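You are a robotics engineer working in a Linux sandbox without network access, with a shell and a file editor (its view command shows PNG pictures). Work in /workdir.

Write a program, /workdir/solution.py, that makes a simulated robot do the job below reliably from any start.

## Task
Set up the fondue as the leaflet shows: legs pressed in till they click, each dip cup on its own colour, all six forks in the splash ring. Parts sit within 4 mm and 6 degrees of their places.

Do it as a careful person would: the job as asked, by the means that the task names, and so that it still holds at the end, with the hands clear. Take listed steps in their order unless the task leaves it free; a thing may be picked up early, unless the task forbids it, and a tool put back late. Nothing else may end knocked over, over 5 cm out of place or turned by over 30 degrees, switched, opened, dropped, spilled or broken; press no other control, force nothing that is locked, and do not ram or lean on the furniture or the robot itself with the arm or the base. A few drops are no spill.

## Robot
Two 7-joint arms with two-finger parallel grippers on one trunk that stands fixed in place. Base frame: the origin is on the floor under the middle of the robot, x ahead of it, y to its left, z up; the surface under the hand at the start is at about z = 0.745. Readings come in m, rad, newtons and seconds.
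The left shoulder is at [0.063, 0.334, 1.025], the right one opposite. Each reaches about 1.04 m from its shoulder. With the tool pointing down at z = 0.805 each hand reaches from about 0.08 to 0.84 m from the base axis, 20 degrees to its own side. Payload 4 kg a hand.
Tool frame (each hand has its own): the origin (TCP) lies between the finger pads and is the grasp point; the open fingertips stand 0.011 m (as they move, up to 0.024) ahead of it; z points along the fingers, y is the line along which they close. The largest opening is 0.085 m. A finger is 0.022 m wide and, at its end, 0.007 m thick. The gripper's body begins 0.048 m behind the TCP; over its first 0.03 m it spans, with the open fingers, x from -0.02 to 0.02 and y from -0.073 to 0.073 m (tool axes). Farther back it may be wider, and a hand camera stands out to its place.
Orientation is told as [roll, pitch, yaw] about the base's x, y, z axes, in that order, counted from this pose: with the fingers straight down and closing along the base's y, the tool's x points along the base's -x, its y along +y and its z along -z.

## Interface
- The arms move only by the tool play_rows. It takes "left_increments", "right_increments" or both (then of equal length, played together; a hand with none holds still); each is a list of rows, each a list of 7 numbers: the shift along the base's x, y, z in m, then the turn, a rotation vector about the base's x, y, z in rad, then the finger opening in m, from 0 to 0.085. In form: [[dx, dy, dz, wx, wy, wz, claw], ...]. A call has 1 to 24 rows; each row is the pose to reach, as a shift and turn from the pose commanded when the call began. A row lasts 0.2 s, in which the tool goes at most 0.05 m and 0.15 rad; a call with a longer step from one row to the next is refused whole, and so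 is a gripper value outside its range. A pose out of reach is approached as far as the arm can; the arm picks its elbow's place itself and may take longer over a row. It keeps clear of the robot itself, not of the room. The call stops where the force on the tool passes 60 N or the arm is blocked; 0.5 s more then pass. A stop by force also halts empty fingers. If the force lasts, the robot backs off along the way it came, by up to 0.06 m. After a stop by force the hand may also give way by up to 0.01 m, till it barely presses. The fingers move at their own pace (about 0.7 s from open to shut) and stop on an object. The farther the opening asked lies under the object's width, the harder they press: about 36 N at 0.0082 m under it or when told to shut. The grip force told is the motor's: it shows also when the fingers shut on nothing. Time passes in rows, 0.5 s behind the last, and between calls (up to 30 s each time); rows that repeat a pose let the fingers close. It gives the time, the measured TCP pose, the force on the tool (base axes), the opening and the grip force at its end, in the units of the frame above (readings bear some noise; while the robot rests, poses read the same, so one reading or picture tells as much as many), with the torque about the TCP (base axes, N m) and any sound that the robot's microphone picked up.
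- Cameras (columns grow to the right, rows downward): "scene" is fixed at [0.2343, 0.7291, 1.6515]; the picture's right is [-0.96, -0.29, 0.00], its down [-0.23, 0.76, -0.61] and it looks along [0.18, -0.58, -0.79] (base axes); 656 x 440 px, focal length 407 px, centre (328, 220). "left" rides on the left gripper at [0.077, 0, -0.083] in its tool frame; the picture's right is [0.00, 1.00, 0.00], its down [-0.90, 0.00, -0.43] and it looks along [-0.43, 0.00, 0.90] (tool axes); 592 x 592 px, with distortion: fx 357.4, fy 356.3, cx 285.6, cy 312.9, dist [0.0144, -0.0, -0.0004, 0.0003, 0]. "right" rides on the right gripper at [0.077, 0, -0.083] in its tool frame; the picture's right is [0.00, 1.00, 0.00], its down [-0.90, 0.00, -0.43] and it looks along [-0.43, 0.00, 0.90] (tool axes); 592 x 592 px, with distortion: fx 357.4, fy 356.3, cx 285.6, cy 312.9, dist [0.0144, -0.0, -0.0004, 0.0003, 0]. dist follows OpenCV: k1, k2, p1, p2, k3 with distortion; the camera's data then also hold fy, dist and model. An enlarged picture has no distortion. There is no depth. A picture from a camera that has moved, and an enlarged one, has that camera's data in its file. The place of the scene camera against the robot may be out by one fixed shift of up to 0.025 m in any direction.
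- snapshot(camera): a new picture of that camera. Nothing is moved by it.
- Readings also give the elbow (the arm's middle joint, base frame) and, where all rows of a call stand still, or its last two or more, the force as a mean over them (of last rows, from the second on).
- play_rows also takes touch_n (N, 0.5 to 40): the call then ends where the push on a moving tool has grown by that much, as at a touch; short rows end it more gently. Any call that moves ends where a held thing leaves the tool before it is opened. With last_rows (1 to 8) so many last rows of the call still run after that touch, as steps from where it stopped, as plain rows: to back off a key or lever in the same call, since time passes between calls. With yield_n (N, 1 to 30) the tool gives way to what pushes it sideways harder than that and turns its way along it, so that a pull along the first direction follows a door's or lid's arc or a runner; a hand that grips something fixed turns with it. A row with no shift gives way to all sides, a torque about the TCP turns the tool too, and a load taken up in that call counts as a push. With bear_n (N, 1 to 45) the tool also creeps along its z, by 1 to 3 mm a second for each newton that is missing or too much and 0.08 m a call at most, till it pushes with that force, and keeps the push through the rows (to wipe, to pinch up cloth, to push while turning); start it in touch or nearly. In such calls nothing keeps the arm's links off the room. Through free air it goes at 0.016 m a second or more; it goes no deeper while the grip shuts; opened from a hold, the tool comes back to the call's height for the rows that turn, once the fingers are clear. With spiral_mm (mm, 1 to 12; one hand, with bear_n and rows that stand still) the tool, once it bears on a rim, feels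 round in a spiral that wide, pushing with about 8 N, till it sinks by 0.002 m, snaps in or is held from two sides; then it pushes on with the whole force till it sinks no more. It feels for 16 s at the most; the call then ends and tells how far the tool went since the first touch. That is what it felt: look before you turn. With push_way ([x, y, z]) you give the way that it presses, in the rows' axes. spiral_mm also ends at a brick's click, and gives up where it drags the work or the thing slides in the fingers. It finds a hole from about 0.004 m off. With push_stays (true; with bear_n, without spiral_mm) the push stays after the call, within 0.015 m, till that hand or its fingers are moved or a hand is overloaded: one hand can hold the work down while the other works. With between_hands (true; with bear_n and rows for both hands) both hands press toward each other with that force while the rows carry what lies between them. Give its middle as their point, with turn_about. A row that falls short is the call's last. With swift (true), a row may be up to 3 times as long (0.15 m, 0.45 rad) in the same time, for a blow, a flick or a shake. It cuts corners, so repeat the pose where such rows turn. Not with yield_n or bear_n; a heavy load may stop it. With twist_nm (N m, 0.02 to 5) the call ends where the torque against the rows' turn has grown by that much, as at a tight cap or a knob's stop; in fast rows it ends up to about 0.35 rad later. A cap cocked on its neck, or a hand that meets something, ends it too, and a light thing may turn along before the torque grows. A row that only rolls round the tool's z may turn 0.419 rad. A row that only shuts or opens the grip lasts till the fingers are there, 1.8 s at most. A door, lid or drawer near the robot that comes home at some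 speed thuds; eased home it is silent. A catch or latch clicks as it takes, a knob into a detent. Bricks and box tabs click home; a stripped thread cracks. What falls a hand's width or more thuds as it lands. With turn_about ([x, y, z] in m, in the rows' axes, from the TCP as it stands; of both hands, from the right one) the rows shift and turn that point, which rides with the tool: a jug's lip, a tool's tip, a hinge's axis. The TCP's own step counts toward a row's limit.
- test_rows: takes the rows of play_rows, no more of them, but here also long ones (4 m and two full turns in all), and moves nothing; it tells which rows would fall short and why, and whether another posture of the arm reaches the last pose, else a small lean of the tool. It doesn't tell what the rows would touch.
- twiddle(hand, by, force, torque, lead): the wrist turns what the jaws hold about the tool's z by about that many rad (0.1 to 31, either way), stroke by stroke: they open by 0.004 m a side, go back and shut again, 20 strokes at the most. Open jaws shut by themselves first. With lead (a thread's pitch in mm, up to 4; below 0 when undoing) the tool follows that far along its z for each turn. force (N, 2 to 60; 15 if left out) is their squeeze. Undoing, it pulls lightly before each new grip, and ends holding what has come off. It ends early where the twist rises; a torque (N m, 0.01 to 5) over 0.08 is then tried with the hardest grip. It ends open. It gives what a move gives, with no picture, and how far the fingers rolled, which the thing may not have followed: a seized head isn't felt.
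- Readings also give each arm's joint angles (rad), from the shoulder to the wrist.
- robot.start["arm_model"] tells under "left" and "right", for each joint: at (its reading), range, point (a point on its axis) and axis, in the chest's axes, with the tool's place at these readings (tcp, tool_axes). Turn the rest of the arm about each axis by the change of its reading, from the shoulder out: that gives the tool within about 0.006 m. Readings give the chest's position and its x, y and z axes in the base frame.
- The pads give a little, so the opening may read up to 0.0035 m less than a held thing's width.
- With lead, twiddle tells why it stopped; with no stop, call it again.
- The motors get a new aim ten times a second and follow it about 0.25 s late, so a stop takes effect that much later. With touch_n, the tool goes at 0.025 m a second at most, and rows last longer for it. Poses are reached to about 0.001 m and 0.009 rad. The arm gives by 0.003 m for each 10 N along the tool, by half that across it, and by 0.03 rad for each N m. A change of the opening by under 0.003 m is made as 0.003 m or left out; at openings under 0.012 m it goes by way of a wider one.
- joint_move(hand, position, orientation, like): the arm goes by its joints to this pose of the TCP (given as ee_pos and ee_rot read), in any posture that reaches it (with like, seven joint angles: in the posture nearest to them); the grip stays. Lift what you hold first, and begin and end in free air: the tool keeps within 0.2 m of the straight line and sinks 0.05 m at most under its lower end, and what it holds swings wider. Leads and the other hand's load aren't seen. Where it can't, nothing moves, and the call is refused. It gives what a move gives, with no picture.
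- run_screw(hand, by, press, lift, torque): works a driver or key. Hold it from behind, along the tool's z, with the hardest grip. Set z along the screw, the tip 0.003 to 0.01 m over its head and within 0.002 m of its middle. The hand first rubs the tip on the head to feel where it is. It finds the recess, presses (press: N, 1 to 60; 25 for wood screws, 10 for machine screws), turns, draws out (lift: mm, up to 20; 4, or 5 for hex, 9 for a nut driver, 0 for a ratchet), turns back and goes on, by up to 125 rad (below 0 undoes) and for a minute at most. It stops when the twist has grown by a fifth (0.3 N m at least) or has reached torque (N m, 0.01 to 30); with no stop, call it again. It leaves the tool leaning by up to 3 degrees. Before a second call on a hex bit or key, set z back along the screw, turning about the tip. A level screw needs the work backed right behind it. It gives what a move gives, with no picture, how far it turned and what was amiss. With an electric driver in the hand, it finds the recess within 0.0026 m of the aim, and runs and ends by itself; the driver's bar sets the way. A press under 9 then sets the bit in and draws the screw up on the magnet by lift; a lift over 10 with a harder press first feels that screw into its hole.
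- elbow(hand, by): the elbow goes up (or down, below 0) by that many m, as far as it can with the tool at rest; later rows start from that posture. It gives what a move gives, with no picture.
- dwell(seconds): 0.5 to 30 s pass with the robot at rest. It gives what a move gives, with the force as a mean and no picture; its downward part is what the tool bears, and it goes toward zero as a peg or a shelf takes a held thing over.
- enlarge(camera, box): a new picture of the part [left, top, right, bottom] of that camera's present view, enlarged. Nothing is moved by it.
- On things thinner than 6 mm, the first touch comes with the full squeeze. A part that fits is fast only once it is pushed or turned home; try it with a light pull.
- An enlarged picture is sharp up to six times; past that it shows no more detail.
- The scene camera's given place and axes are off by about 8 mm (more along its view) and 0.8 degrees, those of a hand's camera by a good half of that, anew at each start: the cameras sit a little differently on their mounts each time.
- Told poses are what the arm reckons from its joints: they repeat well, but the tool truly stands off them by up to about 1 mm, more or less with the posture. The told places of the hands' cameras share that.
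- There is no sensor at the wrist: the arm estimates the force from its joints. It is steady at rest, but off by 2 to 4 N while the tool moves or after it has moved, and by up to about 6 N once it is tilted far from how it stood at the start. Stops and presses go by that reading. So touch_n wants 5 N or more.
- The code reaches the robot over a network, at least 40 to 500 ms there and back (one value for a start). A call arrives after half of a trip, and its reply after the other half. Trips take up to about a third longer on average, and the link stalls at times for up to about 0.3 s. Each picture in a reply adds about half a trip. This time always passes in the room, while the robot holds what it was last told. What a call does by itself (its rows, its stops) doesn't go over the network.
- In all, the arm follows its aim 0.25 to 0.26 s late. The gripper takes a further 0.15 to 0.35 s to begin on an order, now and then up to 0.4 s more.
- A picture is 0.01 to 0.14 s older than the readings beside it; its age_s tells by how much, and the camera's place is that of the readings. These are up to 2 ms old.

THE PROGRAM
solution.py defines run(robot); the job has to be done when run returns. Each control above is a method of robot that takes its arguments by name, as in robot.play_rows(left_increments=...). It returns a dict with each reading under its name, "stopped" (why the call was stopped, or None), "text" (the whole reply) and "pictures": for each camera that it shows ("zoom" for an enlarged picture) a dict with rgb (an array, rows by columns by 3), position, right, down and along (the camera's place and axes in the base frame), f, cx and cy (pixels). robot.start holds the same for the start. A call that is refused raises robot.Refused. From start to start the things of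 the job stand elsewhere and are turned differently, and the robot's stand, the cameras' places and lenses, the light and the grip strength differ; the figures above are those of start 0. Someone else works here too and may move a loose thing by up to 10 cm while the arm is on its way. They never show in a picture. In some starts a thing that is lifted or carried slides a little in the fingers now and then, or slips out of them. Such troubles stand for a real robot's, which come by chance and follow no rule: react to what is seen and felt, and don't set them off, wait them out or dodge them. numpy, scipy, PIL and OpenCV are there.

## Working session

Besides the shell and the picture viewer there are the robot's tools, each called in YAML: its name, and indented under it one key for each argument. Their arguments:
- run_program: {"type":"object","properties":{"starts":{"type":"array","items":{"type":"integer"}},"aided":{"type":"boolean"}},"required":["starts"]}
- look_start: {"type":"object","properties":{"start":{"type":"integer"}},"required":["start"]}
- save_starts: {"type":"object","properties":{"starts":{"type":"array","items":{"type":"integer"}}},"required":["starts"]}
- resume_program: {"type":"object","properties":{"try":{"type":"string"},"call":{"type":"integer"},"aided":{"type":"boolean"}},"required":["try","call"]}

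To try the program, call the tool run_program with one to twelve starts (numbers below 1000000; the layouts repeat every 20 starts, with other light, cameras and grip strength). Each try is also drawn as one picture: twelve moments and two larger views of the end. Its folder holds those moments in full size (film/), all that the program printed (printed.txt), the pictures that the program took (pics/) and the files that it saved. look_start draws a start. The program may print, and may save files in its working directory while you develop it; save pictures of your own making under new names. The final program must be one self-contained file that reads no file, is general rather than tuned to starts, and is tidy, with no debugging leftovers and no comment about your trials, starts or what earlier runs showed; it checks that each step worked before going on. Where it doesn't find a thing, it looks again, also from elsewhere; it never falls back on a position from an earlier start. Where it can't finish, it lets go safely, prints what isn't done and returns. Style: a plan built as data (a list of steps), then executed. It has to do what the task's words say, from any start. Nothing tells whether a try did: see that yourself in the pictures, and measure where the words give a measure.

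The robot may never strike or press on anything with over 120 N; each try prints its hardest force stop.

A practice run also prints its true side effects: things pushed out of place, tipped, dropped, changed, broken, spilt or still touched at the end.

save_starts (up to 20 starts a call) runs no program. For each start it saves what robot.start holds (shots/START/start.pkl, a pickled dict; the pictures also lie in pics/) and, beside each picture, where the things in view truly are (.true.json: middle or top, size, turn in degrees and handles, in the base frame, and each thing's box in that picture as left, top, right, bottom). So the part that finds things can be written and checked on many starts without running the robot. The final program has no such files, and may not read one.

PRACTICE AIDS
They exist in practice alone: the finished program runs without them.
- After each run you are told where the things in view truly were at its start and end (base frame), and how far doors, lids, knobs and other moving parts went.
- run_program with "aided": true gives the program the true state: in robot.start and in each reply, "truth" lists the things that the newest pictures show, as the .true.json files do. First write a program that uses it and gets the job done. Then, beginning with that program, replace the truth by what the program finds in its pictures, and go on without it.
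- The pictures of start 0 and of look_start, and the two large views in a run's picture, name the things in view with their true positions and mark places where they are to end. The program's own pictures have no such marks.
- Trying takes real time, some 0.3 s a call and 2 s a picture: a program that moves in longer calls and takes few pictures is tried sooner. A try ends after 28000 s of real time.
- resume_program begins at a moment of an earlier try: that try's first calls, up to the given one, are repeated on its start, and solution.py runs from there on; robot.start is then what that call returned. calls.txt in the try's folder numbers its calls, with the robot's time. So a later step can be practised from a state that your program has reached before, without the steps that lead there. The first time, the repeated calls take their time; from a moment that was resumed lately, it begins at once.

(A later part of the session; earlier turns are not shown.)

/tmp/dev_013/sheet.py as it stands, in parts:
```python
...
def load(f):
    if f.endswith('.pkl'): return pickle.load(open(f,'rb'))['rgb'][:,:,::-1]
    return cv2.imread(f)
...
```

run_program:
  starts: [84,85,86,87,88,89,90,91,92,93,94,95]

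```text
start 84: the program ran to its end; ended at 727 s after 381 calls; force stops 0; side effects: none; picture: runs/032_start84/film.png
truly, at the start (base frame, m): fondue board middle [0.459, 0.1, 0.755], turned -86.0 degrees; burner cup middle [0.354, 0.406, 0.762], turned 37.0 degrees; flame regulator middle [0.451, 0.325, 0.756], turned -122.0 degrees; pot ring middle [0.362, 0.566, 0.751], turned -5.0 degrees; fondue pot middle [0.378, -0.335, 0.787], turned -78.0 degrees; splash ring middle [0.58, 0.478, 0.756], turned 49.0 degrees; fondue fork middle [0.518, -0.181, 0.842], turned -93.0 degrees; fondue fork middle [0.516, -0.225, 0.842], turned -93.0 degrees; fondue fork middle [0.514, -0.27, 0.842], turned -93.0 degrees; fondue fork middle [0.568, -0.183, 0.842], turned -93.0 degrees; fondue fork middle [0.566, -0.228, 0.842], turned -93.0 degrees; fondue fork middle [0.564, -0.273, 0.842], turned -93.0 degrees; green dip cup middle [0.294, 0.059, 0.765], turned 25.0 degrees; yellow dip cup middle [0.615, 0.157, 0.765], turned -88.0 degrees; blue dip cup middle [0.654, -0.064, 0.765], turned -163.0 degrees; white dip cup middle [0.657, -0.227, 0.765], turned -62.0 degrees
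truly, at the end (base frame, m): fondue board middle [0.46, 0.1, 0.755], turned -86.0 degrees; burner cup middle [0.46, 0.099, 0.77], turned 22.0 degrees; flame regulator middle [0.461, 0.099, 0.79], turned -146.0 degrees; pot ring middle [0.473, 0.1, 0.827], turned -86.0 degrees; fondue pot middle [0.477, 0.064, 0.869], turned -64.0 degrees; splash ring middle [0.459, 0.1, 0.916], turned 34.0 degrees; fondue fork middle [0.5, 0.079, 0.928], turned -30.0 degrees; fondue fork middle [0.42, 0.075, 0.928], turned -74.0 degrees; fondue fork middle [0.461, 0.054, 0.928], turned 30.0 degrees; green dip cup middle [0.402, 0.218, 0.773], turned 59.0 degrees; yellow dip cup middle [0.419, -0.026, 0.773], turned -55.0 degrees; blue dip cup middle [0.501, 0.225, 0.773], turned -160.0 degrees; white dip cup middle [0.518, -0.019, 0.773], turned 107.0 degrees; stand leg middle [0.417, 0.163, 0.793], turned -136.0 degrees; fork stand middle [0.541, -0.227, 0.791], turned -93.0 degrees
burner cup: the part has slipped out of the fingers
The fondue is set up.

start 85: the program ran to its end; ended at 606 s after 351 calls; force stops 0; side effects: none; picture: runs/032_start85/film.png
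truly, at the start (base frame, m): fondue board middle [0.397, 0.142, 0.755], turned -85.0 degrees; burner cup middle [0.262, 0.421, 0.762], turned -7.0 degrees; flame regulator middle [0.363, 0.364, 0.756], turned -22.0 degrees; pot ring middle [0.346, 0.591, 0.751], turned -127.0 degrees; fondue pot middle [0.339, -0.213, 0.787], turned -78.0 degrees; splash ring middle [0.574, 0.578, 0.756], turned 107.0 degrees; fondue fork middle [0.585, -0.042, 0.842], turned -89.0 degrees; fondue fork middle [0.585, -0.087, 0.842], turned -89.0 degrees; fondue fork middle [0.586, -0.132, 0.842], turned -89.0 degrees; fondue fork middle [0.635, -0.041, 0.842], turned -89.0 degrees; fondue fork middle [0.635, -0.086, 0.842], turned -89.0 degrees; fondue fork middle [0.636, -0.131, 0.842], turned -89.0 degrees; green dip cup middle [0.585, 0.269, 0.765], turned -175.0 degrees; yellow dip cup middle [0.573, 0.15, 0.765], turned -178.0 degrees; blue dip cup middle [0.635, 0.363, 0.765], turned -118.0 degrees; white dip cup middle [0.618, -0.229, 0.765], turned -112.0 degrees
truly, at the end (base frame, m): fondue board middle [0.397, 0.142, 0.755], turned -85.0 degrees; burner cup middle [0.396, 0.142, 0.77], turned -47.0 degrees; pot ring middle [0.392, 0.13, 0.827], turned 155.0 degrees; fondue pot middle [0.414, 0.106, 0.869], turned -65.0 degrees; splash ring middle [0.397, 0.141, 0.916], turned 95.0 degrees; fondue fork middle [0.355, 0.16, 0.928], turned 36.0 degrees; fondue fork middle [0.359, 0.114, 0.928], turned -99.0 degrees; fondue fork middle [0.434, 0.167, 0.928], turned -9.0 degrees; fondue fork middle [0.393, 0.187, 0.928], turned -144.0 degrees; fondue fork middle [0.438, 0.121, 0.928], turned -84.0 degrees; fondue fork middle [0.4, 0.095, 0.928], turned -39.0 degrees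; green dip cup middle [0.337, 0.259, 0.773], turned 175.0 degrees; yellow dip cup middle [0.358, 0.016, 0.773], turned -143.0 degrees; blue dip cup middle [0.437, 0.268, 0.773], turned -144.0 degrees; white dip cup middle [0.458, 0.025, 0.773], turned -77.0 degrees; stand leg middle [0.353, 0.204, 0.793], turned -133.0 degrees
The fondue is set up.

start 86: the program ran to its end; ended at 648 s after 375 calls; force stops 0; side effects: none; picture: runs/032_start86/film.png
truly, at the start (base frame, m): fondue board middle [0.371, 0.133, 0.755], turned -81.0 degrees; burner cup middle [0.362, 0.406, 0.762], turned 89.0 degrees; flame regulator middle [0.273, 0.475, 0.756], turned 54.0 degrees; pot ring middle [0.424, 0.572, 0.751], turned 84.0 degrees; fondue pot middle [0.339, -0.153, 0.787], turned 5.0 degrees; splash ring middle [0.661, 0.522, 0.756], turned -134.0 degrees; fondue fork middle [0.49, -0.1, 0.842], turned -90.0 degrees; fondue fork middle [0.49, -0.145, 0.842], turned -90.0 degrees; fondue fork middle [0.49, -0.19, 0.842], turned -90.0 degrees; fondue fork middle [0.54, -0.1, 0.842], turned -90.0 degrees; fondue fork middle [0.54, -0.145, 0.842], turned -90.0 degrees; fondue fork middle [0.54, -0.19, 0.842], turned -90.0 degrees; green dip cup middle [0.605, 0.059, 0.765], turned -97.0 degrees; yellow dip cup middle [0.566, 0.144, 0.765], turned -96.0 degrees; blue dip cup middle [0.602, 0.258, 0.765], turned -60.0 degrees; white dip cup middle [0.64, -0.062, 0.765], turned 122.0 degrees
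truly, at the end (base frame, m): fondue board middle [0.372, 0.133, 0.755], turned -81.0 degrees; burner cup middle [0.371, 0.133, 0.77], turned 54.0 degrees; pot ring middle [0.363, 0.143, 0.827], turned 39.0 degrees; fondue pot middle [0.391, 0.097, 0.869], turned -61.0 degrees; splash ring middle [0.373, 0.132, 0.916], turned 159.0 degrees; fondue fork middle [0.366, 0.178, 0.928], turned -21.0 degrees; fondue fork middle [0.337, 0.104, 0.928], turned -111.0 degrees; fondue fork middle [0.33, 0.149, 0.928], turned -21.0 degrees; fondue fork middle [0.415, 0.116, 0.928], turned -66.0 degrees; fondue fork middle [0.38, 0.087, 0.928], turned 24.0 degrees; green dip cup middle [0.302, 0.244, 0.773], turned -177.0 degrees; yellow dip cup middle [0.343, 0.004, 0.773], turned -116.0 degrees; blue dip cup middle [0.401, 0.262, 0.773], turned -66.0 degrees; white dip cup middle [0.441, 0.02, 0.773], turned 161.0 degrees; stand leg middle [0.447, 0.145, 0.793], turned -127.0 degrees; stand leg middle [0.323, 0.191, 0.793], turned -96.0 degrees
green dip cup: the part is not where it was
The fondue is set up.

start 87: the program ran to its end; ended at 907 s after 479 calls; force stops 0; side effects: none; picture: runs/032_start87/film.png
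truly, at the start (base frame, m): fondue board middle [0.482, -0.059, 0.755], turned -94.0 degrees; burner cup middle [0.34, 0.162, 0.762], turned 24.0 degrees; flame regulator middle [0.451, 0.165, 0.756], turned -106.0 degrees; pot ring middle [0.369, 0.329, 0.751], turned -21.0 degrees; fondue pot middle [0.371, -0.379, 0.787], turned -92.0 degrees; splash ring middle [0.637, 0.342, 0.756], turned -71.0 degrees; fondue fork middle [0.495, -0.342, 0.842], turned -85.0 degrees; fondue fork middle [0.499, -0.386, 0.842], turned -85.0 degrees; fondue fork middle [0.502, -0.431, 0.842], turned -85.0 degrees; fondue fork middle [0.545, -0.338, 0.842], turned -85.0 degrees; fondue fork middle [0.549, -0.382, 0.842], turned -85.0 degrees; fondue fork middle [0.552, -0.427, 0.842], turned -85.0 degrees; green dip cup middle [0.674, -0.153, 0.765], turned 142.0 degrees; yellow dip cup middle [0.742, 0.178, 0.765], turned 67.0 degrees; blue dip cup middle [0.678, -0.001, 0.765], turned 158.0 degrees; white dip cup middle [0.664, -0.311, 0.765], turned -151.0 degrees
truly, at the end (base frame, m): fondue board middle [0.482, -0.059, 0.755], turned -94.0 degrees; burner cup middle [0.482, -0.059, 0.77], turned 20.0 degrees; flame regulator middle [0.483, -0.059, 0.79], turned -123.0 degrees; pot ring middle [0.495, -0.06, 0.827], turned -94.0 degrees; fondue pot middle [0.493, -0.099, 0.869], turned -74.0 degrees; splash ring middle [0.483, -0.059, 0.916], turned -93.0 degrees; fondue fork middle [0.485, -0.013, 0.928], turned -29.0 degrees; fondue fork middle [0.524, -0.038, 0.928], turned -59.0 degrees; fondue fork middle [0.48, -0.105, 0.928], turned 32.0 degrees; fondue fork middle [0.441, -0.079, 0.928], turned -88.0 degrees; fondue fork middle [0.521, -0.084, 0.928],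 turned -13.0 degrees; green dip cup middle [0.44, 0.066, 0.773], turned 109.0 degrees; yellow dip cup middle [0.425, -0.178, 0.773], turned 33.0 degrees; blue dip cup middle [0.54, 0.06, 0.773], turned 75.0 degrees; white dip cup middle [0.524, -0.184, 0.773], turned -139.0 degrees; stand leg middle [0.558, -0.064, 0.793], turned -108.0 degrees
blue dip cup: the fingers did not close on the part
pot: the part does not sit right
splash ring: the part has slipped out of the fingers
splash ring: the part has slipped out of the fingers
The fondue is set up.

start 88: the program ran to its end; ended at 617 s after 354 calls; force stops 0; side effects: none; picture: runs/032_start88/film.png
truly, at the start (base frame, m): fondue board middle [0.375, 0.015, 0.755], turned -91.0 degrees; burner cup middle [0.315, 0.254, 0.762], turned 42.0 degrees; flame regulator middle [0.4, 0.26, 0.756], turned -90.0 degrees; pot ring middle [0.335, 0.446, 0.751], turned -112.0 degrees; fondue pot middle [0.342, -0.295, 0.787], turned 174.0 degrees; splash ring middle [0.532, 0.461, 0.756], turned -76.0 degrees; fondue fork middle [0.493, -0.194, 0.842], turned -87.0 degrees; fondue fork middle [0.496, -0.239, 0.842], turned -87.0 degrees; fondue fork middle [0.498, -0.284, 0.842], turned -87.0 degrees; fondue fork middle [0.543, -0.191, 0.842], turned -87.0 degrees; fondue fork middle [0.546, -0.236, 0.842], turned -87.0 degrees; fondue fork middle [0.548, -0.281, 0.842], turned -87.0 degrees; green dip cup middle [0.56, -0.033, 0.765], turned 126.0 degrees; yellow dip cup middle [0.565, 0.061, 0.765], turned -104.0 degrees; blue dip cup middle [0.584, 0.167, 0.765], turned -71.0 degrees; white dip cup middle [0.668, -0.24, 0.765], turned 89.0 degrees
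truly, at the end (base frame, m): fondue board middle [0.375, 0.015, 0.755], turned -91.0 degrees; burner cup middle [0.374, 0.015, 0.77], turned 11.0 degrees; pot ring middle [0.368, 0.004, 0.827], turned 148.0 degrees; fondue pot middle [0.387, -0.022, 0.869], turned -71.0 degrees; splash ring middle [0.375, 0.015, 0.916], turned -92.0 degrees; fondue fork middle [0.336, 0.039, 0.928], turned -14.0 degrees; fondue fork middle [0.416, 0.036, 0.928], turned -59.0 degrees; fondue fork middle [0.415, -0.01, 0.928], turned -29.0 degrees; fondue fork middle [0.377, 0.061, 0.928], turned -14.0 degrees; fondue fork middle [0.334, -0.008, 0.928], turned -104.0 degrees; fondue fork middle [0.373, -0.032, 0.928], turned 45.0 degrees; green dip cup middle [0.328, 0.138, 0.773], turned 139.0 degrees; yellow dip cup middle [0.322, -0.106, 0.773], turned -105.0 degrees; blue dip cup middle [0.428, 0.135, 0.773], turned -72.0 degrees; white dip cup middle [0.422, -0.108, 0.773], turned 133.0 degrees; stand leg middle [0.451, 0.013, 0.793], turned -116.0 degrees
The fondue is set up.

start 89: the program ran to its end; ended at 670 s after 359 calls; force stops 0; side effects: none; picture: runs/032_start89/film.png
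truly, at the start (base frame, m): fondue board middle [0.385, 0.073, 0.755], turned 90.0 degrees; burner cup middle [0.333, 0.352, 0.762], turned -39.0 degrees; flame regulator middle [0.481, 0.293, 0.756], turned -101.0 degrees; pot ring middle [0.383, 0.534, 0.751], turned -79.0 degrees; fondue pot middle [0.415, -0.276, 0.787], turned -96.0 degrees; splash ring middle [0.58, 0.456, 0.756], turned -62.0 degrees; fondue fork middle [0.534, -0.182, 0.842], turned -79.0 degrees; fondue fork middle [0.542, -0.226, 0.842], turned -79.0 degrees; fondue fork middle [0.551, -0.271, 0.842], turned -79.0 degrees; fondue fork middle [0.583, -0.173, 0.842], turned -79.0 degrees; fondue fork middle [0.591, -0.217, 0.842], turned -79.0 degrees; fondue fork middle [0.6, -0.261, 0.842], turned -79.0 degrees; green dip cup middle [0.548, 0.029, 0.765], turned -45.0 degrees; yellow dip cup middle [0.649, -0.009, 0.765], turned 3.0 degrees; blue dip cup middle [0.687, -0.111, 0.765], turned 129.0 degrees; white dip cup middle [0.716, -0.208, 0.765], turned 54.0 degrees
truly, at the end (base frame, m): fondue board middle [0.386, 0.072, 0.755], turned 90.0 degrees; pot ring middle [0.392, 0.062, 0.827], turned -150.0 degrees; fondue pot middle [0.372, 0.111, 0.869], turned 111.0 degrees; splash ring middle [0.385, 0.073, 0.916], turned -90.0 degrees; fondue fork middle [0.385, 0.027, 0.928], turned -4.0 degrees; fondue fork middle [0.425, 0.095, 0.928], turned -20.0 degrees; fondue fork middle [0.385, 0.118, 0.928], turned -4.0 degrees; fondue fork middle [0.425, 0.049, 0.928], turned -109.0 degrees; fondue fork middle [0.345, 0.049, 0.928], turned -50.0 degrees; fondue fork middle [0.346, 0.096, 0.928], turned 26.0 degrees; green dip cup middle [0.436, -0.05, 0.773], turned -90.0 degrees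; yellow dip cup middle [0.435, 0.195, 0.773], turned 48.0 degrees; blue dip cup middle [0.336, -0.049, 0.773], turned 159.0 degrees; white dip cup middle [0.335, 0.194, 0.773], turned 130.0 degrees; stand leg middle [0.423, 0.138, 0.793], turned -130.0 degrees; fork stand middle [0.566, -0.222, 0.791], turned -79.0 degrees
The fondue is set up.

start 90: the program ran to its end; ended at 668 s after 382 calls; force stops 0; side effects: none; picture: runs/032_start90/film.png
truly, at the start (base frame, m): fondue board middle [0.518, -0.027, 0.755], turned -90.0 degrees; burner cup middle [0.393, 0.2, 0.762], turned -18.0 degrees; flame regulator middle [0.722, 0.308, 0.756], turned -175.0 degrees; pot ring middle [0.53, 0.408, 0.751], turned 173.0 degrees; fondue pot middle [0.461, -0.358, 0.787], turned -105.0 degrees; splash ring middle [0.721, 0.433, 0.756], turned 7.0 degrees; fondue fork middle [0.59, -0.25, 0.842], turned -90.0 degrees; fondue fork middle [0.59, -0.295, 0.842], turned -90.0 degrees; fondue fork middle [0.59, -0.34, 0.842], turned -90.0 degrees; fondue fork middle [0.64, -0.25, 0.842], turned -90.0 degrees; fondue fork middle [0.64, -0.295, 0.842], turned -90.0 degrees; fondue fork middle [0.64, -0.34, 0.842], turned -90.0 degrees; green dip cup middle [0.748, -0.271, 0.765], turned -169.0 degrees; yellow dip cup middle [0.677, 0.036, 0.765], turned -105.0 degrees; blue dip cup middle [0.362, 0.066, 0.765], turned 7.0 degrees; white dip cup middle [0.713, -0.057, 0.765], turned 151.0 degrees
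truly, at the end (base frame, m): fondue board middle [0.518, -0.027, 0.755], turned -90.0 degrees; burner cup middle [0.518, -0.028, 0.77], turned 41.0 degrees; flame regulator middle [0.518, -0.028, 0.79], turned 150.0 degrees; pot ring middle [0.511, -0.038, 0.827], turned 150.0 degrees; fondue pot middle [0.532, -0.064, 0.869], turned -69.0 degrees; splash ring middle [0.518, -0.027, 0.916], turned -29.0 degrees; fondue fork middle [0.517, 0.019, 0.928], turned -45.0 degrees; fondue fork middle [0.557, -0.004, 0.928], turned -59.0 degrees; fondue fork middle [0.478, -0.05, 0.928], turned -120.0 degrees; fondue fork middle [0.477, -0.004, 0.928], turned -29.0 degrees; fondue fork middle [0.517, -0.073, 0.928], turned 1.0 degrees; fondue fork middle [0.558, -0.05, 0.928], turned -45.0 degrees; green dip cup middle [0.468, 0.095, 0.773], turned -79.0 degrees; yellow dip cup middle [0.468, -0.149, 0.773], turned -150.0 degrees; blue dip cup middle [0.569, 0.095, 0.773], turned -8.0 degrees; white dip cup middle [0.568, -0.149, 0.773], turned 106.0 degrees
burner cup: the fingers did not close on the part
The fondue is set up.

start 91: the program ran to its end; ended at 825 s after 395 calls; force stops 0; side effects: none; picture: runs/032_start91/film.png
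truly, at the start (base frame, m): fondue board middle [0.47, 0.036, 0.755], turned -91.0 degrees; burner cup middle [0.538, 0.363, 0.762], turned 12.0 degrees; flame regulator middle [0.449, 0.265, 0.756], turned -95.0 degrees; pot ring middle [0.39, 0.397, 0.751], turned -96.0 degrees; fondue pot middle [0.432, -0.319, 0.787], turned -90.0 degrees; splash ring middle [0.632, 0.484, 0.756], turned -177.0 degrees; fondue fork middle [0.574, -0.236, 0.842], turned -79.0 degrees; fondue fork middle [0.583, -0.28, 0.842], turned -79.0 degrees; fondue fork middle [0.592, -0.324, 0.842], turned -79.0 degrees; fondue fork middle [0.623, -0.226, 0.842], turned -79.0 degrees; fondue fork middle [0.632, -0.27, 0.842], turned -79.0 degrees; fondue fork middle [0.641, -0.314, 0.842], turned -79.0 degrees; green dip cup middle [0.615, -0.012, 0.765], turned -90.0 degrees; yellow dip cup middle [0.661, 0.131, 0.765], turned 160.0 degrees; blue dip cup middle [0.703, 0.341, 0.765], turned -53.0 degrees; white dip cup middle [0.67, -0.102, 0.765], turned -121.0 degrees
truly, at the end (base frame, m): fondue board middle [0.47, 0.036, 0.755], turned -91.0 degrees; burner cup middle [0.47, 0.035, 0.77], turned -20.0 degrees; flame regulator middle [0.47, 0.035, 0.79], turned -121.0 degrees; pot ring middle [0.483, 0.035, 0.827], turned -91.0 degrees; fondue pot middle [0.484, -0.001, 0.869], turned -70.0 degrees; splash ring middle [0.469, 0.036, 0.916], turned 149.0 degrees; fondue fork middle [0.429, 0.014, 0.928], turned -79.0 degrees; fondue fork middle [0.509, 0.013, 0.928], turned -20.0 degrees; fondue fork middle [0.429, 0.059, 0.928], turned -35.0 degrees; fondue fork middle [0.469, -0.011, 0.928], turned 41.0 degrees; green dip cup middle [0.423, 0.158, 0.773], turned -16.0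 degrees; yellow dip cup middle [0.417, -0.085, 0.773], turned -153.0 degrees; blue dip cup middle [0.522, 0.156, 0.773], turned -69.0 degrees; white dip cup middle [0.518, -0.087, 0.773], turned -107.0 degrees; stand leg middle [0.546, 0.034, 0.793], turned -106.0 degrees; stand leg middle [0.433, 0.102, 0.793], turned -121.0 degrees
yellow dip cup: the part is not where it was
The fondue is set up.

start 92: the program ran to its end; ended at 774 s after 403 calls; force stops 0; side effects: none; picture: runs/032_start92/film.png
truly, at the start (base frame, m): fondue board middle [0.559, 0.06, 0.755], turned -90.0 degrees; burner cup middle [0.405, 0.135, 0.762], turned 91.0 degrees; flame regulator middle [0.508, 0.343, 0.756], turned 167.0 degrees; pot ring middle [0.557, 0.516, 0.751], turned 13.0 degrees; fondue pot middle [0.52, -0.284, 0.787], turned 80.0 degrees; splash ring middle [0.793, 0.526, 0.756], turned 146.0 degrees; fondue fork middle [0.64, -0.15, 0.842], turned -90.0 degrees; fondue fork middle [0.64, -0.195, 0.842], turned -90.0 degrees; fondue fork middle [0.64, -0.24, 0.842], turned -90.0 degrees; fondue fork middle [0.69, -0.15, 0.842], turned -90.0 degrees; fondue fork middle [0.69, -0.195, 0.842], turned -90.0 degrees; fondue fork middle [0.69, -0.24, 0.842], turned -90.0 degrees; green dip cup middle [0.738, 0.062, 0.765], turned -56.0 degrees; yellow dip cup middle [0.755, -0.056, 0.765], turned 37.0 degrees; blue dip cup middle [0.73, 0.196, 0.765], turned -167.0 degrees; white dip cup middle [0.804, -0.206, 0.765], turned -156.0 degrees
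truly, at the end (base frame, m): fondue board middle [0.559, 0.059, 0.755], turned -90.0 degrees; burner cup middle [0.558, 0.06, 0.77], turned 91.0 degrees; pot ring middle [0.572, 0.06, 0.827], turned -90.0 degrees; fondue pot middle [0.574, 0.022, 0.869], turned -70.0 degrees; splash ring middle [0.559, 0.059, 0.916], turned 31.0 degrees; fondue fork middle [0.558, 0.105, 0.928], turned -28.0 degrees; fondue fork middle [0.598, 0.083, 0.928], turned -119.0 degrees; fondue fork middle [0.518, 0.081, 0.928], turned -75.0 degrees; fondue fork middle [0.519, 0.035, 0.928], turned -105.0 degrees; fondue fork middle [0.56, 0.013, 0.928], turned -104.0 degrees; fondue fork middle [0.6, 0.038, 0.928], turned -59.0 degrees; green dip cup middle [0.509, 0.181, 0.773], turned -10.0 degrees; yellow dip cup middle [0.51, -0.063, 0.773], turned 82.0 degrees; blue dip cup middle [0.608, 0.182, 0.773], turned 179.0 degrees; white dip cup middle [0.609, -0.063, 0.773], turned -36.0 degrees; stand leg middle [0.521, -0.007, 0.793], turned -108.0 degrees
pot: the part does not sit right
fork 2: the part has slipped out of the fingers
The fondue is set up.

start 93: the program ran to its end; ended at 695 s after 378 calls; force stops 0; side effects: none; picture: runs/032_start93/film.png
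truly, at the start (base frame, m): fondue board middle [0.407, -0.055, 0.755], turned -85.0 degrees; burner cup middle [0.288, 0.213, 0.762], turned -112.0 degrees; flame regulator middle [0.389, 0.167, 0.756], turned 102.0 degrees; pot ring middle [0.334, 0.388, 0.751], turned 112.0 degrees; fondue pot middle [0.332, -0.335, 0.787], turned 8.0 degrees; splash ring middle [0.555, 0.388, 0.756], turned 145.0 degrees; fondue fork middle [0.492, -0.28, 0.842], turned -90.0 degrees; fondue fork middle [0.492, -0.325, 0.842], turned -90.0 degrees; fondue fork middle [0.492, -0.37, 0.842], turned -90.0 degrees; fondue fork middle [0.542, -0.28, 0.842], turned -90.0 degrees; fondue fork middle [0.542, -0.325, 0.842], turned -90.0 degrees; fondue fork middle [0.542, -0.37, 0.842], turned -90.0 degrees; green dip cup middle [0.584, -0.203, 0.765], turned 5.0 degrees; yellow dip cup middle [0.586, -0.06, 0.765], turned -71.0 degrees; blue dip cup middle [0.717, 0.212, 0.765], turned 31.0 degrees; white dip cup middle [0.62, -0.303, 0.765], turned -19.0 degrees
truly, at the end (base frame, m): fondue board middle [0.407, -0.055, 0.755], turned -85.0 degrees; pot ring middle [0.4, -0.045, 0.827], turned 35.0 degrees; fondue pot middle [0.424, -0.092, 0.869], turned -65.0 degrees; splash ring middle [0.407, -0.054, 0.916], turned 95.0 degrees; fondue fork middle [0.448, -0.074, 0.928], turned -70.0 degrees; fondue fork middle [0.41, -0.1, 0.928], turned 20.0 degrees; fondue fork middle [0.365, -0.034, 0.928], turned -11.0 degrees; fondue fork middle [0.368, -0.08, 0.928], turned -115.0 degrees; fondue fork middle [0.445, -0.028, 0.928], turned -55.0 degrees; fondue fork middle [0.403, -0.008, 0.928], turned -40.0 degrees; green dip cup middle [0.348, 0.063, 0.773], turned 55.0 degrees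; yellow dip cup middle [0.367, -0.18, 0.773], turned -112.0 degrees; blue dip cup middle [0.447, 0.071, 0.773], turned 6.0 degrees; white dip cup middle [0.467, -0.171, 0.773], turned 106.0 degrees; stand leg middle [0.374, -0.124, 0.793], turned -119.0 degrees; stand leg middle [0.483, -0.049, 0.793], turned -120.0 degrees
burner cup: the part is not where it was
The fondue is set up.

start 94: the program ran to its end; ended at 887 s after 453 calls; force stops 0; side effects: none; picture: runs/032_start94/film.png
truly, at the start (base frame, m): fondue board middle [0.41, 0.08, 0.755], turned -90.0 degrees; burner cup middle [0.297, 0.322, 0.762], turned -61.0 degrees; flame regulator middle [0.395, 0.333, 0.756], turned -102.0 degrees; pot ring middle [0.34, 0.481, 0.751], turned 85.0 degrees; fondue pot middle [0.346, -0.235, 0.787], turned -1.0 degrees; splash ring middle [0.59, 0.471, 0.756], turned -141.0 degrees; fondue fork middle [0.49, -0.15, 0.842], turned -90.0 degrees; fondue fork middle [0.49, -0.195, 0.842], turned -90.0 degrees; fondue fork middle [0.49, -0.24, 0.842], turned -90.0 degrees; fondue fork middle [0.54, -0.15, 0.842], turned -90.0 degrees; fondue fork middle [0.54, -0.195, 0.842], turned -90.0 degrees; fondue fork middle [0.54, -0.24, 0.842], turned -90.0 degrees; green dip cup middle [0.594, 0.158, 0.765], turned -167.0 degrees; yellow dip cup middle [0.585, 0.052, 0.765], turned -162.0 degrees; blue dip cup middle [0.256, 0.226, 0.765], turned -75.0 degrees; white dip cup middle [0.632, -0.113, 0.765], turned -67.0 degrees
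truly, at the end (base frame, m): fondue board middle [0.41, 0.08, 0.755], turned -90.0 degrees; pot ring middle [0.404, 0.091, 0.827], turned 30.0 degrees; fondue pot middle [0.425, 0.042, 0.869], turned -70.0 degrees; splash ring middle [0.412, 0.08, 0.916], turned 150.0 degrees; fondue fork middle [0.371, 0.057, 0.928], turned -135.0 degrees; fondue fork middle [0.451, 0.057, 0.928], turned -60.0 degrees; fondue fork middle [0.411, 0.034, 0.928], turned 15.0 degrees; green dip cup middle [0.361, 0.201, 0.773], turned -167.0 degrees; yellow dip cup middle [0.361, -0.042, 0.773], turned -132.0 degrees; blue dip cup middle [0.461, 0.202, 0.773], turned -60.0 degrees; white dip cup middle [0.461, -0.042, 0.773], turned -82.0 degrees; stand leg middle [0.372, 0.146, 0.793], turned -165.0 degrees; fork stand middle [0.515, -0.195, 0.791], turned -90.0 degrees
flame regulator: the part does not sit right
flame regulator: the part does not sit right
The fondue is set up.

start 95: the program ran to its end; ended at 650 s after 348 calls; force stops 0; side effects: none; picture: runs/032_start95/film.png
truly, at the start (base frame, m): fondue board middle [0.46, 0.08, 0.755], turned -90.0 degrees; burner cup middle [0.324, 0.345, 0.762], turned -158.0 degrees; flame regulator middle [0.309, 0.163, 0.756], turned -97.0 degrees; pot ring middle [0.46, 0.509, 0.751], turned 95.0 degrees; fondue pot middle [0.419, -0.293, 0.787], turned -81.0 degrees; splash ring middle [0.687, 0.486, 0.756], turned -105.0 degrees; fondue fork middle [0.605, -0.153, 0.842], turned -65.0 degrees; fondue fork middle [0.624, -0.194, 0.842], turned -65.0 degrees; fondue fork middle [0.643, -0.234, 0.842], turned -65.0 degrees; fondue fork middle [0.65, -0.132, 0.842], turned -65.0 degrees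; fondue fork middle [0.669, -0.172, 0.842], turned -65.0 degrees; fondue fork middle [0.688, -0.213, 0.842], turned -65.0 degrees; green dip cup middle [0.644, -0.015, 0.765], turned -66.0 degrees; yellow dip cup middle [0.632, 0.089, 0.765], turned -124.0 degrees; blue dip cup middle [0.627, 0.185, 0.765], turned 169.0 degrees; white dip cup middle [0.311, 0.066, 0.765], turned -78.0 degrees
truly, at the end (base frame, m): fondue board middle [0.46, 0.08, 0.755], turned -90.0 degrees; burner cup middle [0.46, 0.08, 0.77], turned 172.0 degrees; pot ring middle [0.454, 0.091, 0.827], turned 30.0 degrees; fondue pot middle [0.474, 0.042, 0.869], turned -69.0 degrees; splash ring middle [0.459, 0.079, 0.916], turned -150.0 degrees; fondue fork middle [0.499, 0.101, 0.928], turned -65.0 degrees; fondue fork middle [0.458, 0.033, 0.928], turned -50.0 degrees; fondue fork middle [0.498, 0.055, 0.928], turned -36.0 degrees; green dip cup middle [0.411, 0.201, 0.773], turned -36.0 degrees; yellow dip cup middle [0.41, -0.042, 0.773], turned -123.0 degrees; blue dip cup middle [0.51, 0.202, 0.773], turned 169.0 degrees; white dip cup middle [0.51, -0.043, 0.773], turned -78.0 degrees; stand leg middle [0.536, 0.08, 0.793], turned -120.0 degrees; stand leg middle [0.422, 0.146, 0.793], turned -91.0 degrees
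The fondue is set up.
```

```bash
cd /workdir && mkdir -p keep/dev_032 && cp dev/*.py dev/*.sh keep/dev_032/ && cp solution.py keep/solution_032.py; ls runs/032_start94 runs/032_start94/film; ls runs/032_start94/pics | tail -12; cat dev/endsheet.py; cat dev/trace.py; tail -22 runs/032_start94/calls.txt | cut -c1-200
```

```text
runs/032_start94:
calls.txt
film
film.png
pics
printed.txt
solution.py

runs/032_start94/film:
00_0s.png
01_28s.png
02_91s.png
03_116s.png
04_152s.png
05_199s.png
06_296s.png
07_368s.png
08_458s.png
09_568s.png
10_794s.png
11_887s.png
487_right.json
487_right.png
489_right.json
489_right.png
493_left.json
493_left.png
495_left.json
495_left.png
497_left.json
497_left.png
500_left.json
500_left.png
"""endsheet.py RUN: for each start the review picture that shows the set best."""
import sys,glob,json,cv2,numpy as np
ims=[]
for d in sorted(glob.glob(f'runs/{sys.argv[1]}_start*'),key=lambda d:int(d.split('start')[1])):
    fs=sorted(glob.glob(d+'/pics/*.png'))[-8:]
    best=None
    for f in fs:
        j=json.load(open(f[:-3]+'json')); im=cv2.imread(f)
        red=((im[...,2].astype(int)>1.9*im[...,1])&(im[...,2]>60))
        red[:170]=0
        sc=red.sum()
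        if best is None or sc>best[0]: best=sc,f,im
    im=(255*(best[2][::-1,::-1]/255.)**.8).astype(np.uint8).copy()
    cv2.putText(im,d.split('_')[1],(8,30),0,1,(255,255,255),2); ims.append(cv2.resize(im,(440,440),interpolation=cv2.INTER_AREA))
while len(ims)%4: ims.append(0*ims[0])
cv2.imwrite('/tmp/a.png',np.vstack([np.hstack(ims[i:i+4]) for i in range(0,len(ims),4)]))
"""trace.py RUN_startS x y yaw: the board's apparent pose in each of the program's pictures."""
exec(open('dev/det.py').read())
import os
def pv(f):
    j=json.load(open(f[:-3]+'json')); j=dict(j); j['rgb']=cv2.imread(f)[:,:,::-1]
    l,_,r=np.linalg.svd(np.array([j['right'],j['down'],j['along']]).T); cam=frame(j['position'],l@r)
    return View(j,cam@inverse(CAMERA),CAMERA,.05)
if __name__=='__main__':
    b=up(float(sys.argv[2]),float(sys.argv[3]),745,float(sys.argv[4])); lo,hi=int(sys.argv[5]),int(sys.argv[6])
    for f in sorted(glob.glob(f'runs/{sys.argv[1]}/pics/*.png')):
        n=os.path.basename(f)
        if 'zoom' in n or 'scene' in n or not lo<=int(n[:3])<=hi: continue
        v=pv(f)
        if agreement([v],BOARD.shape,b)[1]<.15: continue
        p,s=apparent_board(v,b)
        if s>.45: print(n[:5],np.round((p-b)[:3,3]*1e3).astype(int),end=' | ')
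432 853.8 s play_rows
433 854.1 s snapshot
434 856.0 s play_rows
435 858.2 s joint_move
436 858.5 s snapshot
437 861.6 s joint_move
438 862.0 s snapshot
439 864.2 s joint_move
440 864.6 s snapshot
441 867.5 s joint_move
442 867.9 s snapshot
443 869.9 s joint_move
444 871.3 s play_rows
445 874.4 s joint_move
446 874.8 s snapshot
447 877.9 s joint_move
448 878.2 s snapshot
449 880.5 s joint_move
450 880.8 s snapshot
451 883.7 s joint_move
452 884.0 s snapshot
453 887.3 s joint_move
```

View /workdir/runs/032_start94/film.png

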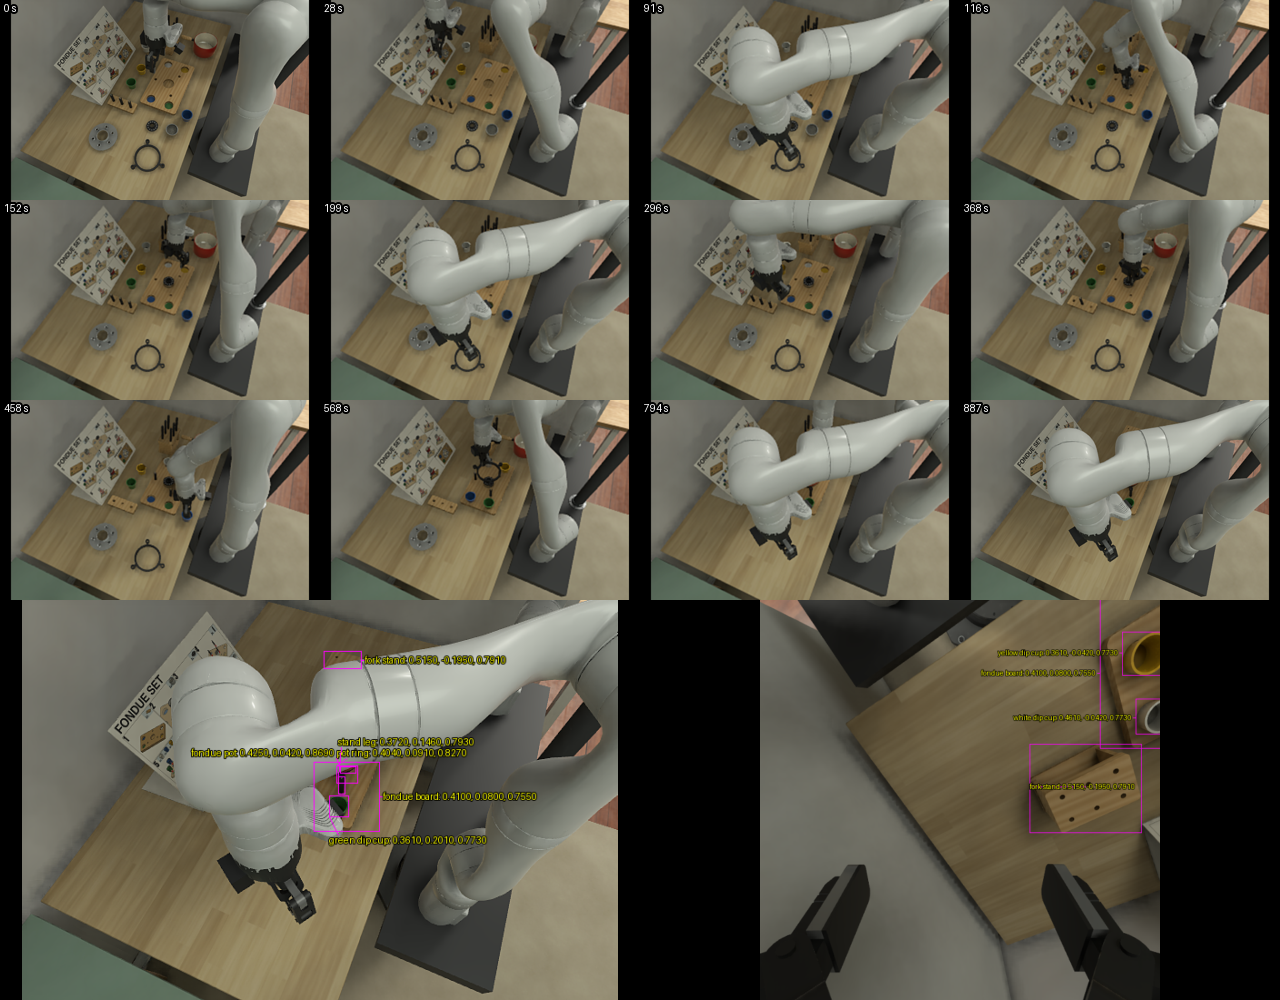

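```bash
cd /workdir && cat > dev/setsheet.py <<'E'
"""setsheet.py RUN 'S:x,y ...' z half out [last]: crops round a point of the set from the last pictures that show it most centrally."""
import sys,glob,json,cv2,numpy as np
run,spec,z,half,out=sys.argv[1],sys.argv[2],float(sys.argv[3]),float(sys.argv[4]),sys.argv[5]
ims=[]
for item in spec.split():
    s,xy=item.split(':'); p=np.array([*map(float,xy.split(',')),z])
    fs=[f for f in sorted(glob.glob(f'runs/{run}_start{s}/pics/*.png')) if 'zoom' not in f and 'scene' not in f][-8:]
    c=[]
    for f in fs:
        j=json.load(open(f[:-3]+'json')); d=p-np.array(j['position'])
        x,y,w=d@j['right'],d@j['down'],d@j['along']
        if w>0.05:
            u,v=j['cx']+j['f']*x/w,j['cy']+j['f']*y/w; r=j['f']*half/w
            c.append((min(u,592-u,v,400-v)/r,f,u,v,r))
    _,f,u,v,r=max(c)
    im=cv2.imread(f); k=200/r
    im=cv2.warpAffine(im,np.array([[-k,0,200+k*u],[0,-k,200+k*v]]),(400,400),flags=cv2.INTER_CUBIC)
    im=(255*(im/255.)**.7).astype(np.uint8)
    cv2.putText(im,s+' '+f.split('/')[-1][:5],(8,24),0,.7,(255,255,255),2); ims.append(im)
while len(ims)%4: ims.append(0*ims[0])
cv2.imwrite(out,np.vstack([np.hstack(ims[i:i+4]) for i in range(0,len(ims),4)]))
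E
SPEC="84:0.46,0.1 85:0.397,0.142 86:0.372,0.133 87:0.482,-0.059 88:0.375,0.015 89:0.386,0.072 90:0.518,-0.027 91:0.47,0.036 92:0.559,0.059 93:0.407,-0.055 94:0.41,0.08 95:0.46,0.08"
python3 dev/setsheet.py 032 "$SPEC" 0.92 0.16 /tmp/a.png
```

```text
(no output)
```

View /tmp/a.png

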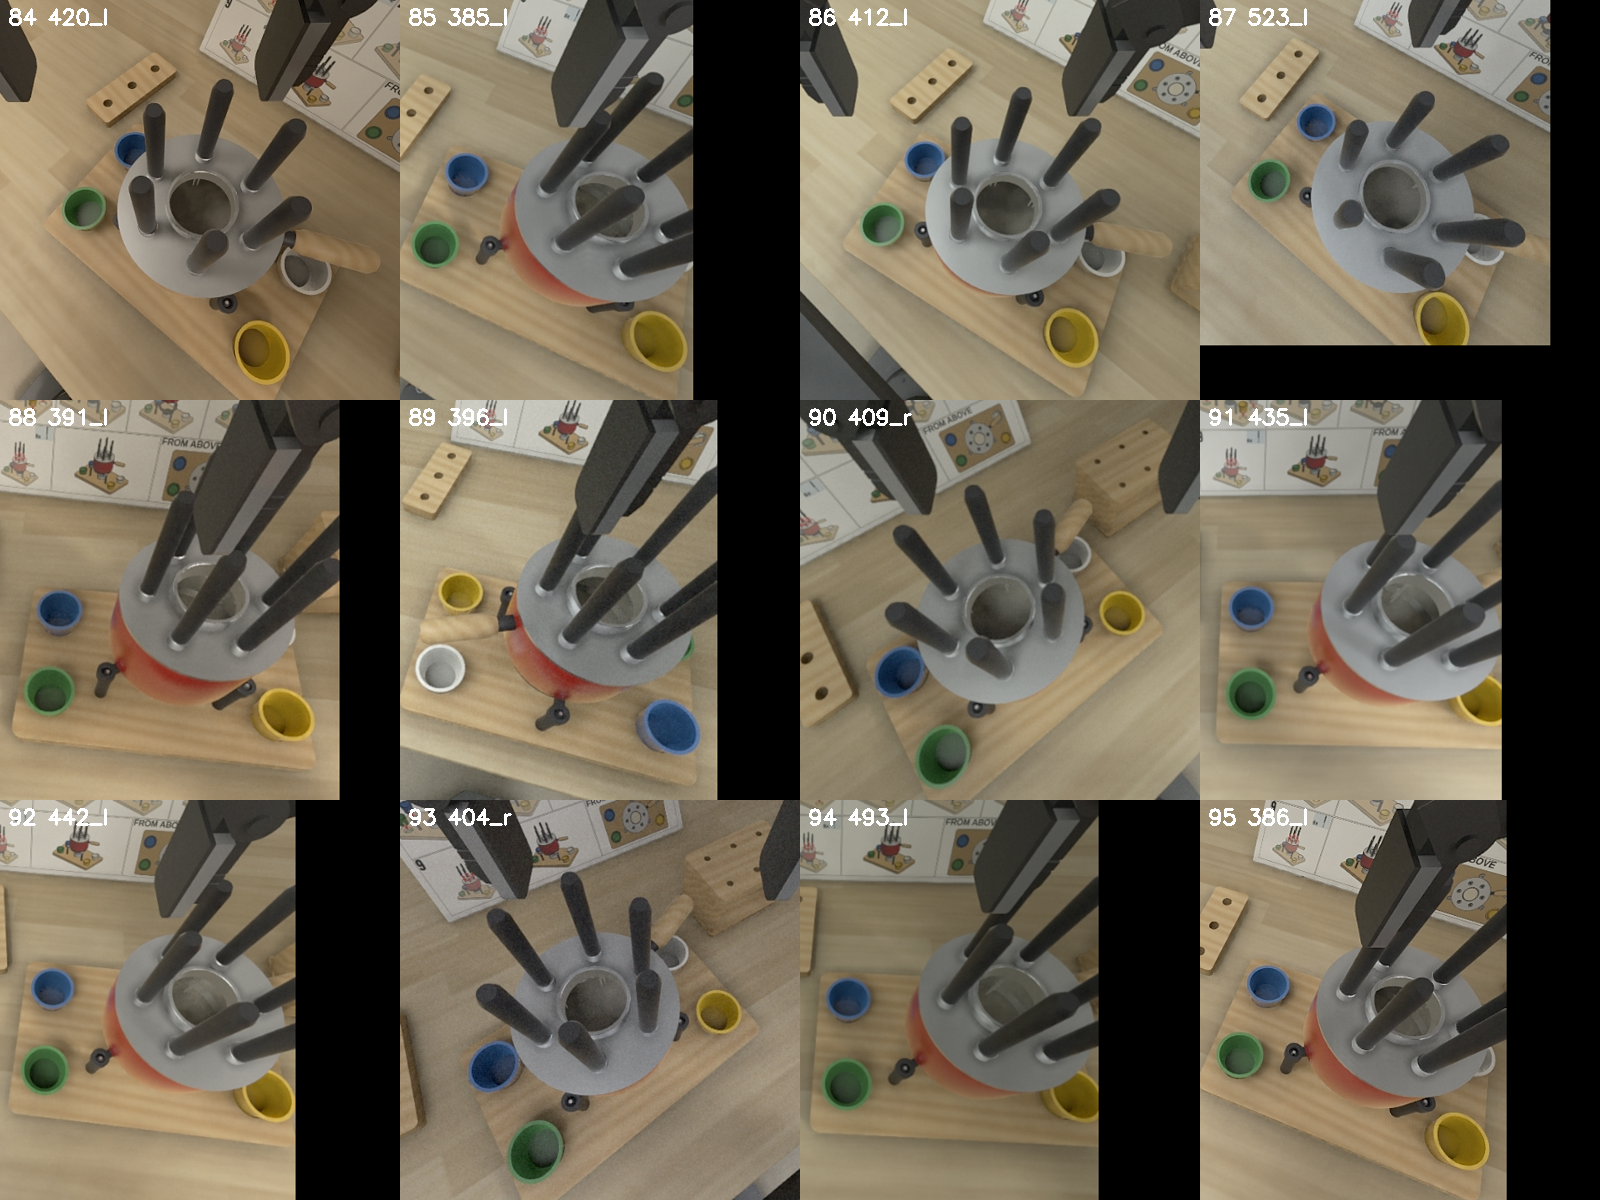

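```bash
cd /workdir && python3 - <<'E'
import glob,cv2,numpy as np
rows=[]
for s in (91,94):
    fs=[f for f in sorted(glob.glob(f'runs/032_start{s}/pics/*.png')) if 'zoom' not in f and 'scene' not in f][-8:]
    pick=[fs[i] for i in (0,1,4,5)]
    rows.append(np.hstack([cv2.putText(cv2.resize((255*(cv2.imread(f)[::-1,::-1]/255.)**.7).astype(np.uint8),(400,400),interpolation=cv2.INTER_AREA),f'{s} '+f.split('/')[-1][:5],(8,24),0,.7,(255,255,255),2) for f in pick]))
cv2.imwrite('/tmp/a.png',np.vstack(rows))
E
cat runs/032_start94/printed.txt | head; sed -n 40,175p runs/032_start94/calls.txt | awk '{printf "%s:%s:%s ", $1,$2,substr($4,1,4)}'; echo; ls runs/032_start94/pics | grep png | sed -n 14,75p | tr '\n' ' '
```

```text
flame regulator: the part does not sit right
flame regulator: the part does not sit right
The fondue is set up.
40:105.5:play 41:108.2:join 42:109.4:play 43:109.8:snap 44:111.3:play 45:114.1:play 46:115.5:play 47:117.0:play 48:117.3:snap 49:118.6:play 50:120.2:play 51:122.7:join 52:123.7:play 53:124.0:snap 54:127.0:play 55:128.7:play 56:130.3:play 57:131.6:play 58:134.2:join 59:135.2:play 60:135.5:snap 61:137.1:play 62:139.6:play 63:141.0:play 64:142.5:play 65:142.8:snap 66:144.5:play 67:146.1:join 68:146.4:snap 69:152.0:join 70:152.3:snap 71:157.5:join 72:157.8:snap 73:163.2:join 74:163.5:snap 75:176.8:join 76:177.2:snap 77:179.8:join 78:180.2:snap 79:182.5:join 80:182.9:snap 81:185.4:join 82:185.8:snap 83:188.1:join 84:192.3:join 85:192.7:snap 86:195.3:join 87:195.7:snap 88:198.7:join 89:199.1:snap 90:201.7:join 91:202.1:snap 92:207.7:play 93:211.2:join 94:211.5:snap 95:214.7:play 96:216.6:play 97:218.2:play 98:219.3:play 99:220.5:join 100:221.5:play 101:221.9:snap 102:223.4:play 103:226.0:play 104:227.5:play 105:228.9:play 106:229.2:snap 107:231.2:play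 108:233.4:join 109:233.7:snap 110:239.2:join 111:239.6:snap 112:244.9:join 113:245.4:snap 114:250.7:join 115:251.0:snap 116:263.2:join 117:263.5:snap 118:266.9:join 119:267.2:snap 120:270.1:join 121:270.4:snap 122:273.5:join 123:273.8:snap 124:277.6:join 125:281.2:join 126:281.5:snap 127:284.5:join 128:284.8:snap 129:287.1:join 130:287.5:snap 131:290.4:join 132:290.7:snap 133:296.2:play 134:299.6:join 135:299.9:snap 136:302.9:play 137:305.0:play 138:306.8:play 139:307.8:play 140:309.0:join 141:310.1:play 142:310.4:snap 143:312.0:play 144:314.4:play 145:315.9:play 146:317.3:play 147:317.6:snap 148:319.1:play 149:320.6:play 150:323.9:join 151:324.2:snap 152:328.7:play 153:330.3:play 154:332.1:play 155:335.6:join 156:336.9:play 157:337.2:snap 158:337.7:enla 159:339.2:play 160:341.9:play 161:345.3:play 162:347.7:play 163:349.6:play 164:349.9:snap 165:351.3:play 166:354.8:join 167:355.1:snap 168:359.6:play 169:361.2:play 170:363.1:play 171:364.1:play 172:367.6:join 173:368.9:play 174:369.2:snap 175:369.7:enla 
035_right.png 037_right.png 040_right.png 047_left.png 056_left.png 062_left.png 068_left.png 076_left.png 082_left.png 085_left.png 088_left.png 090_left.png 093_left.png 096_left.png 098_left.png 100_left.png 102_left.png 106_right.png 108_right.png 111_right.png 113_right.png 117_right.png 124_right.png 130_right.png 133_right.png 136_right.png 138_right.png 140_right.png 143_right.png 145_right.png 147_right.png 149_right.png 153_left.png 155_left.png 157_left.png 159_left.png 163_left.png 170_left.png 176_left.png 180_left.png 187_left.png 188_zoom.png 195_left.png 198_left.png 206_left.png 207_zoom.png 213_left.png 216_left.png 223_left.png 224_zoom.png 228_left.png 229_zoom.png 236_left.png 241_right.png 249_right.png 254_right.png 261_left.png 268_left.png 272_left.png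 278_left.png 282_left.png 289_left.png 
```

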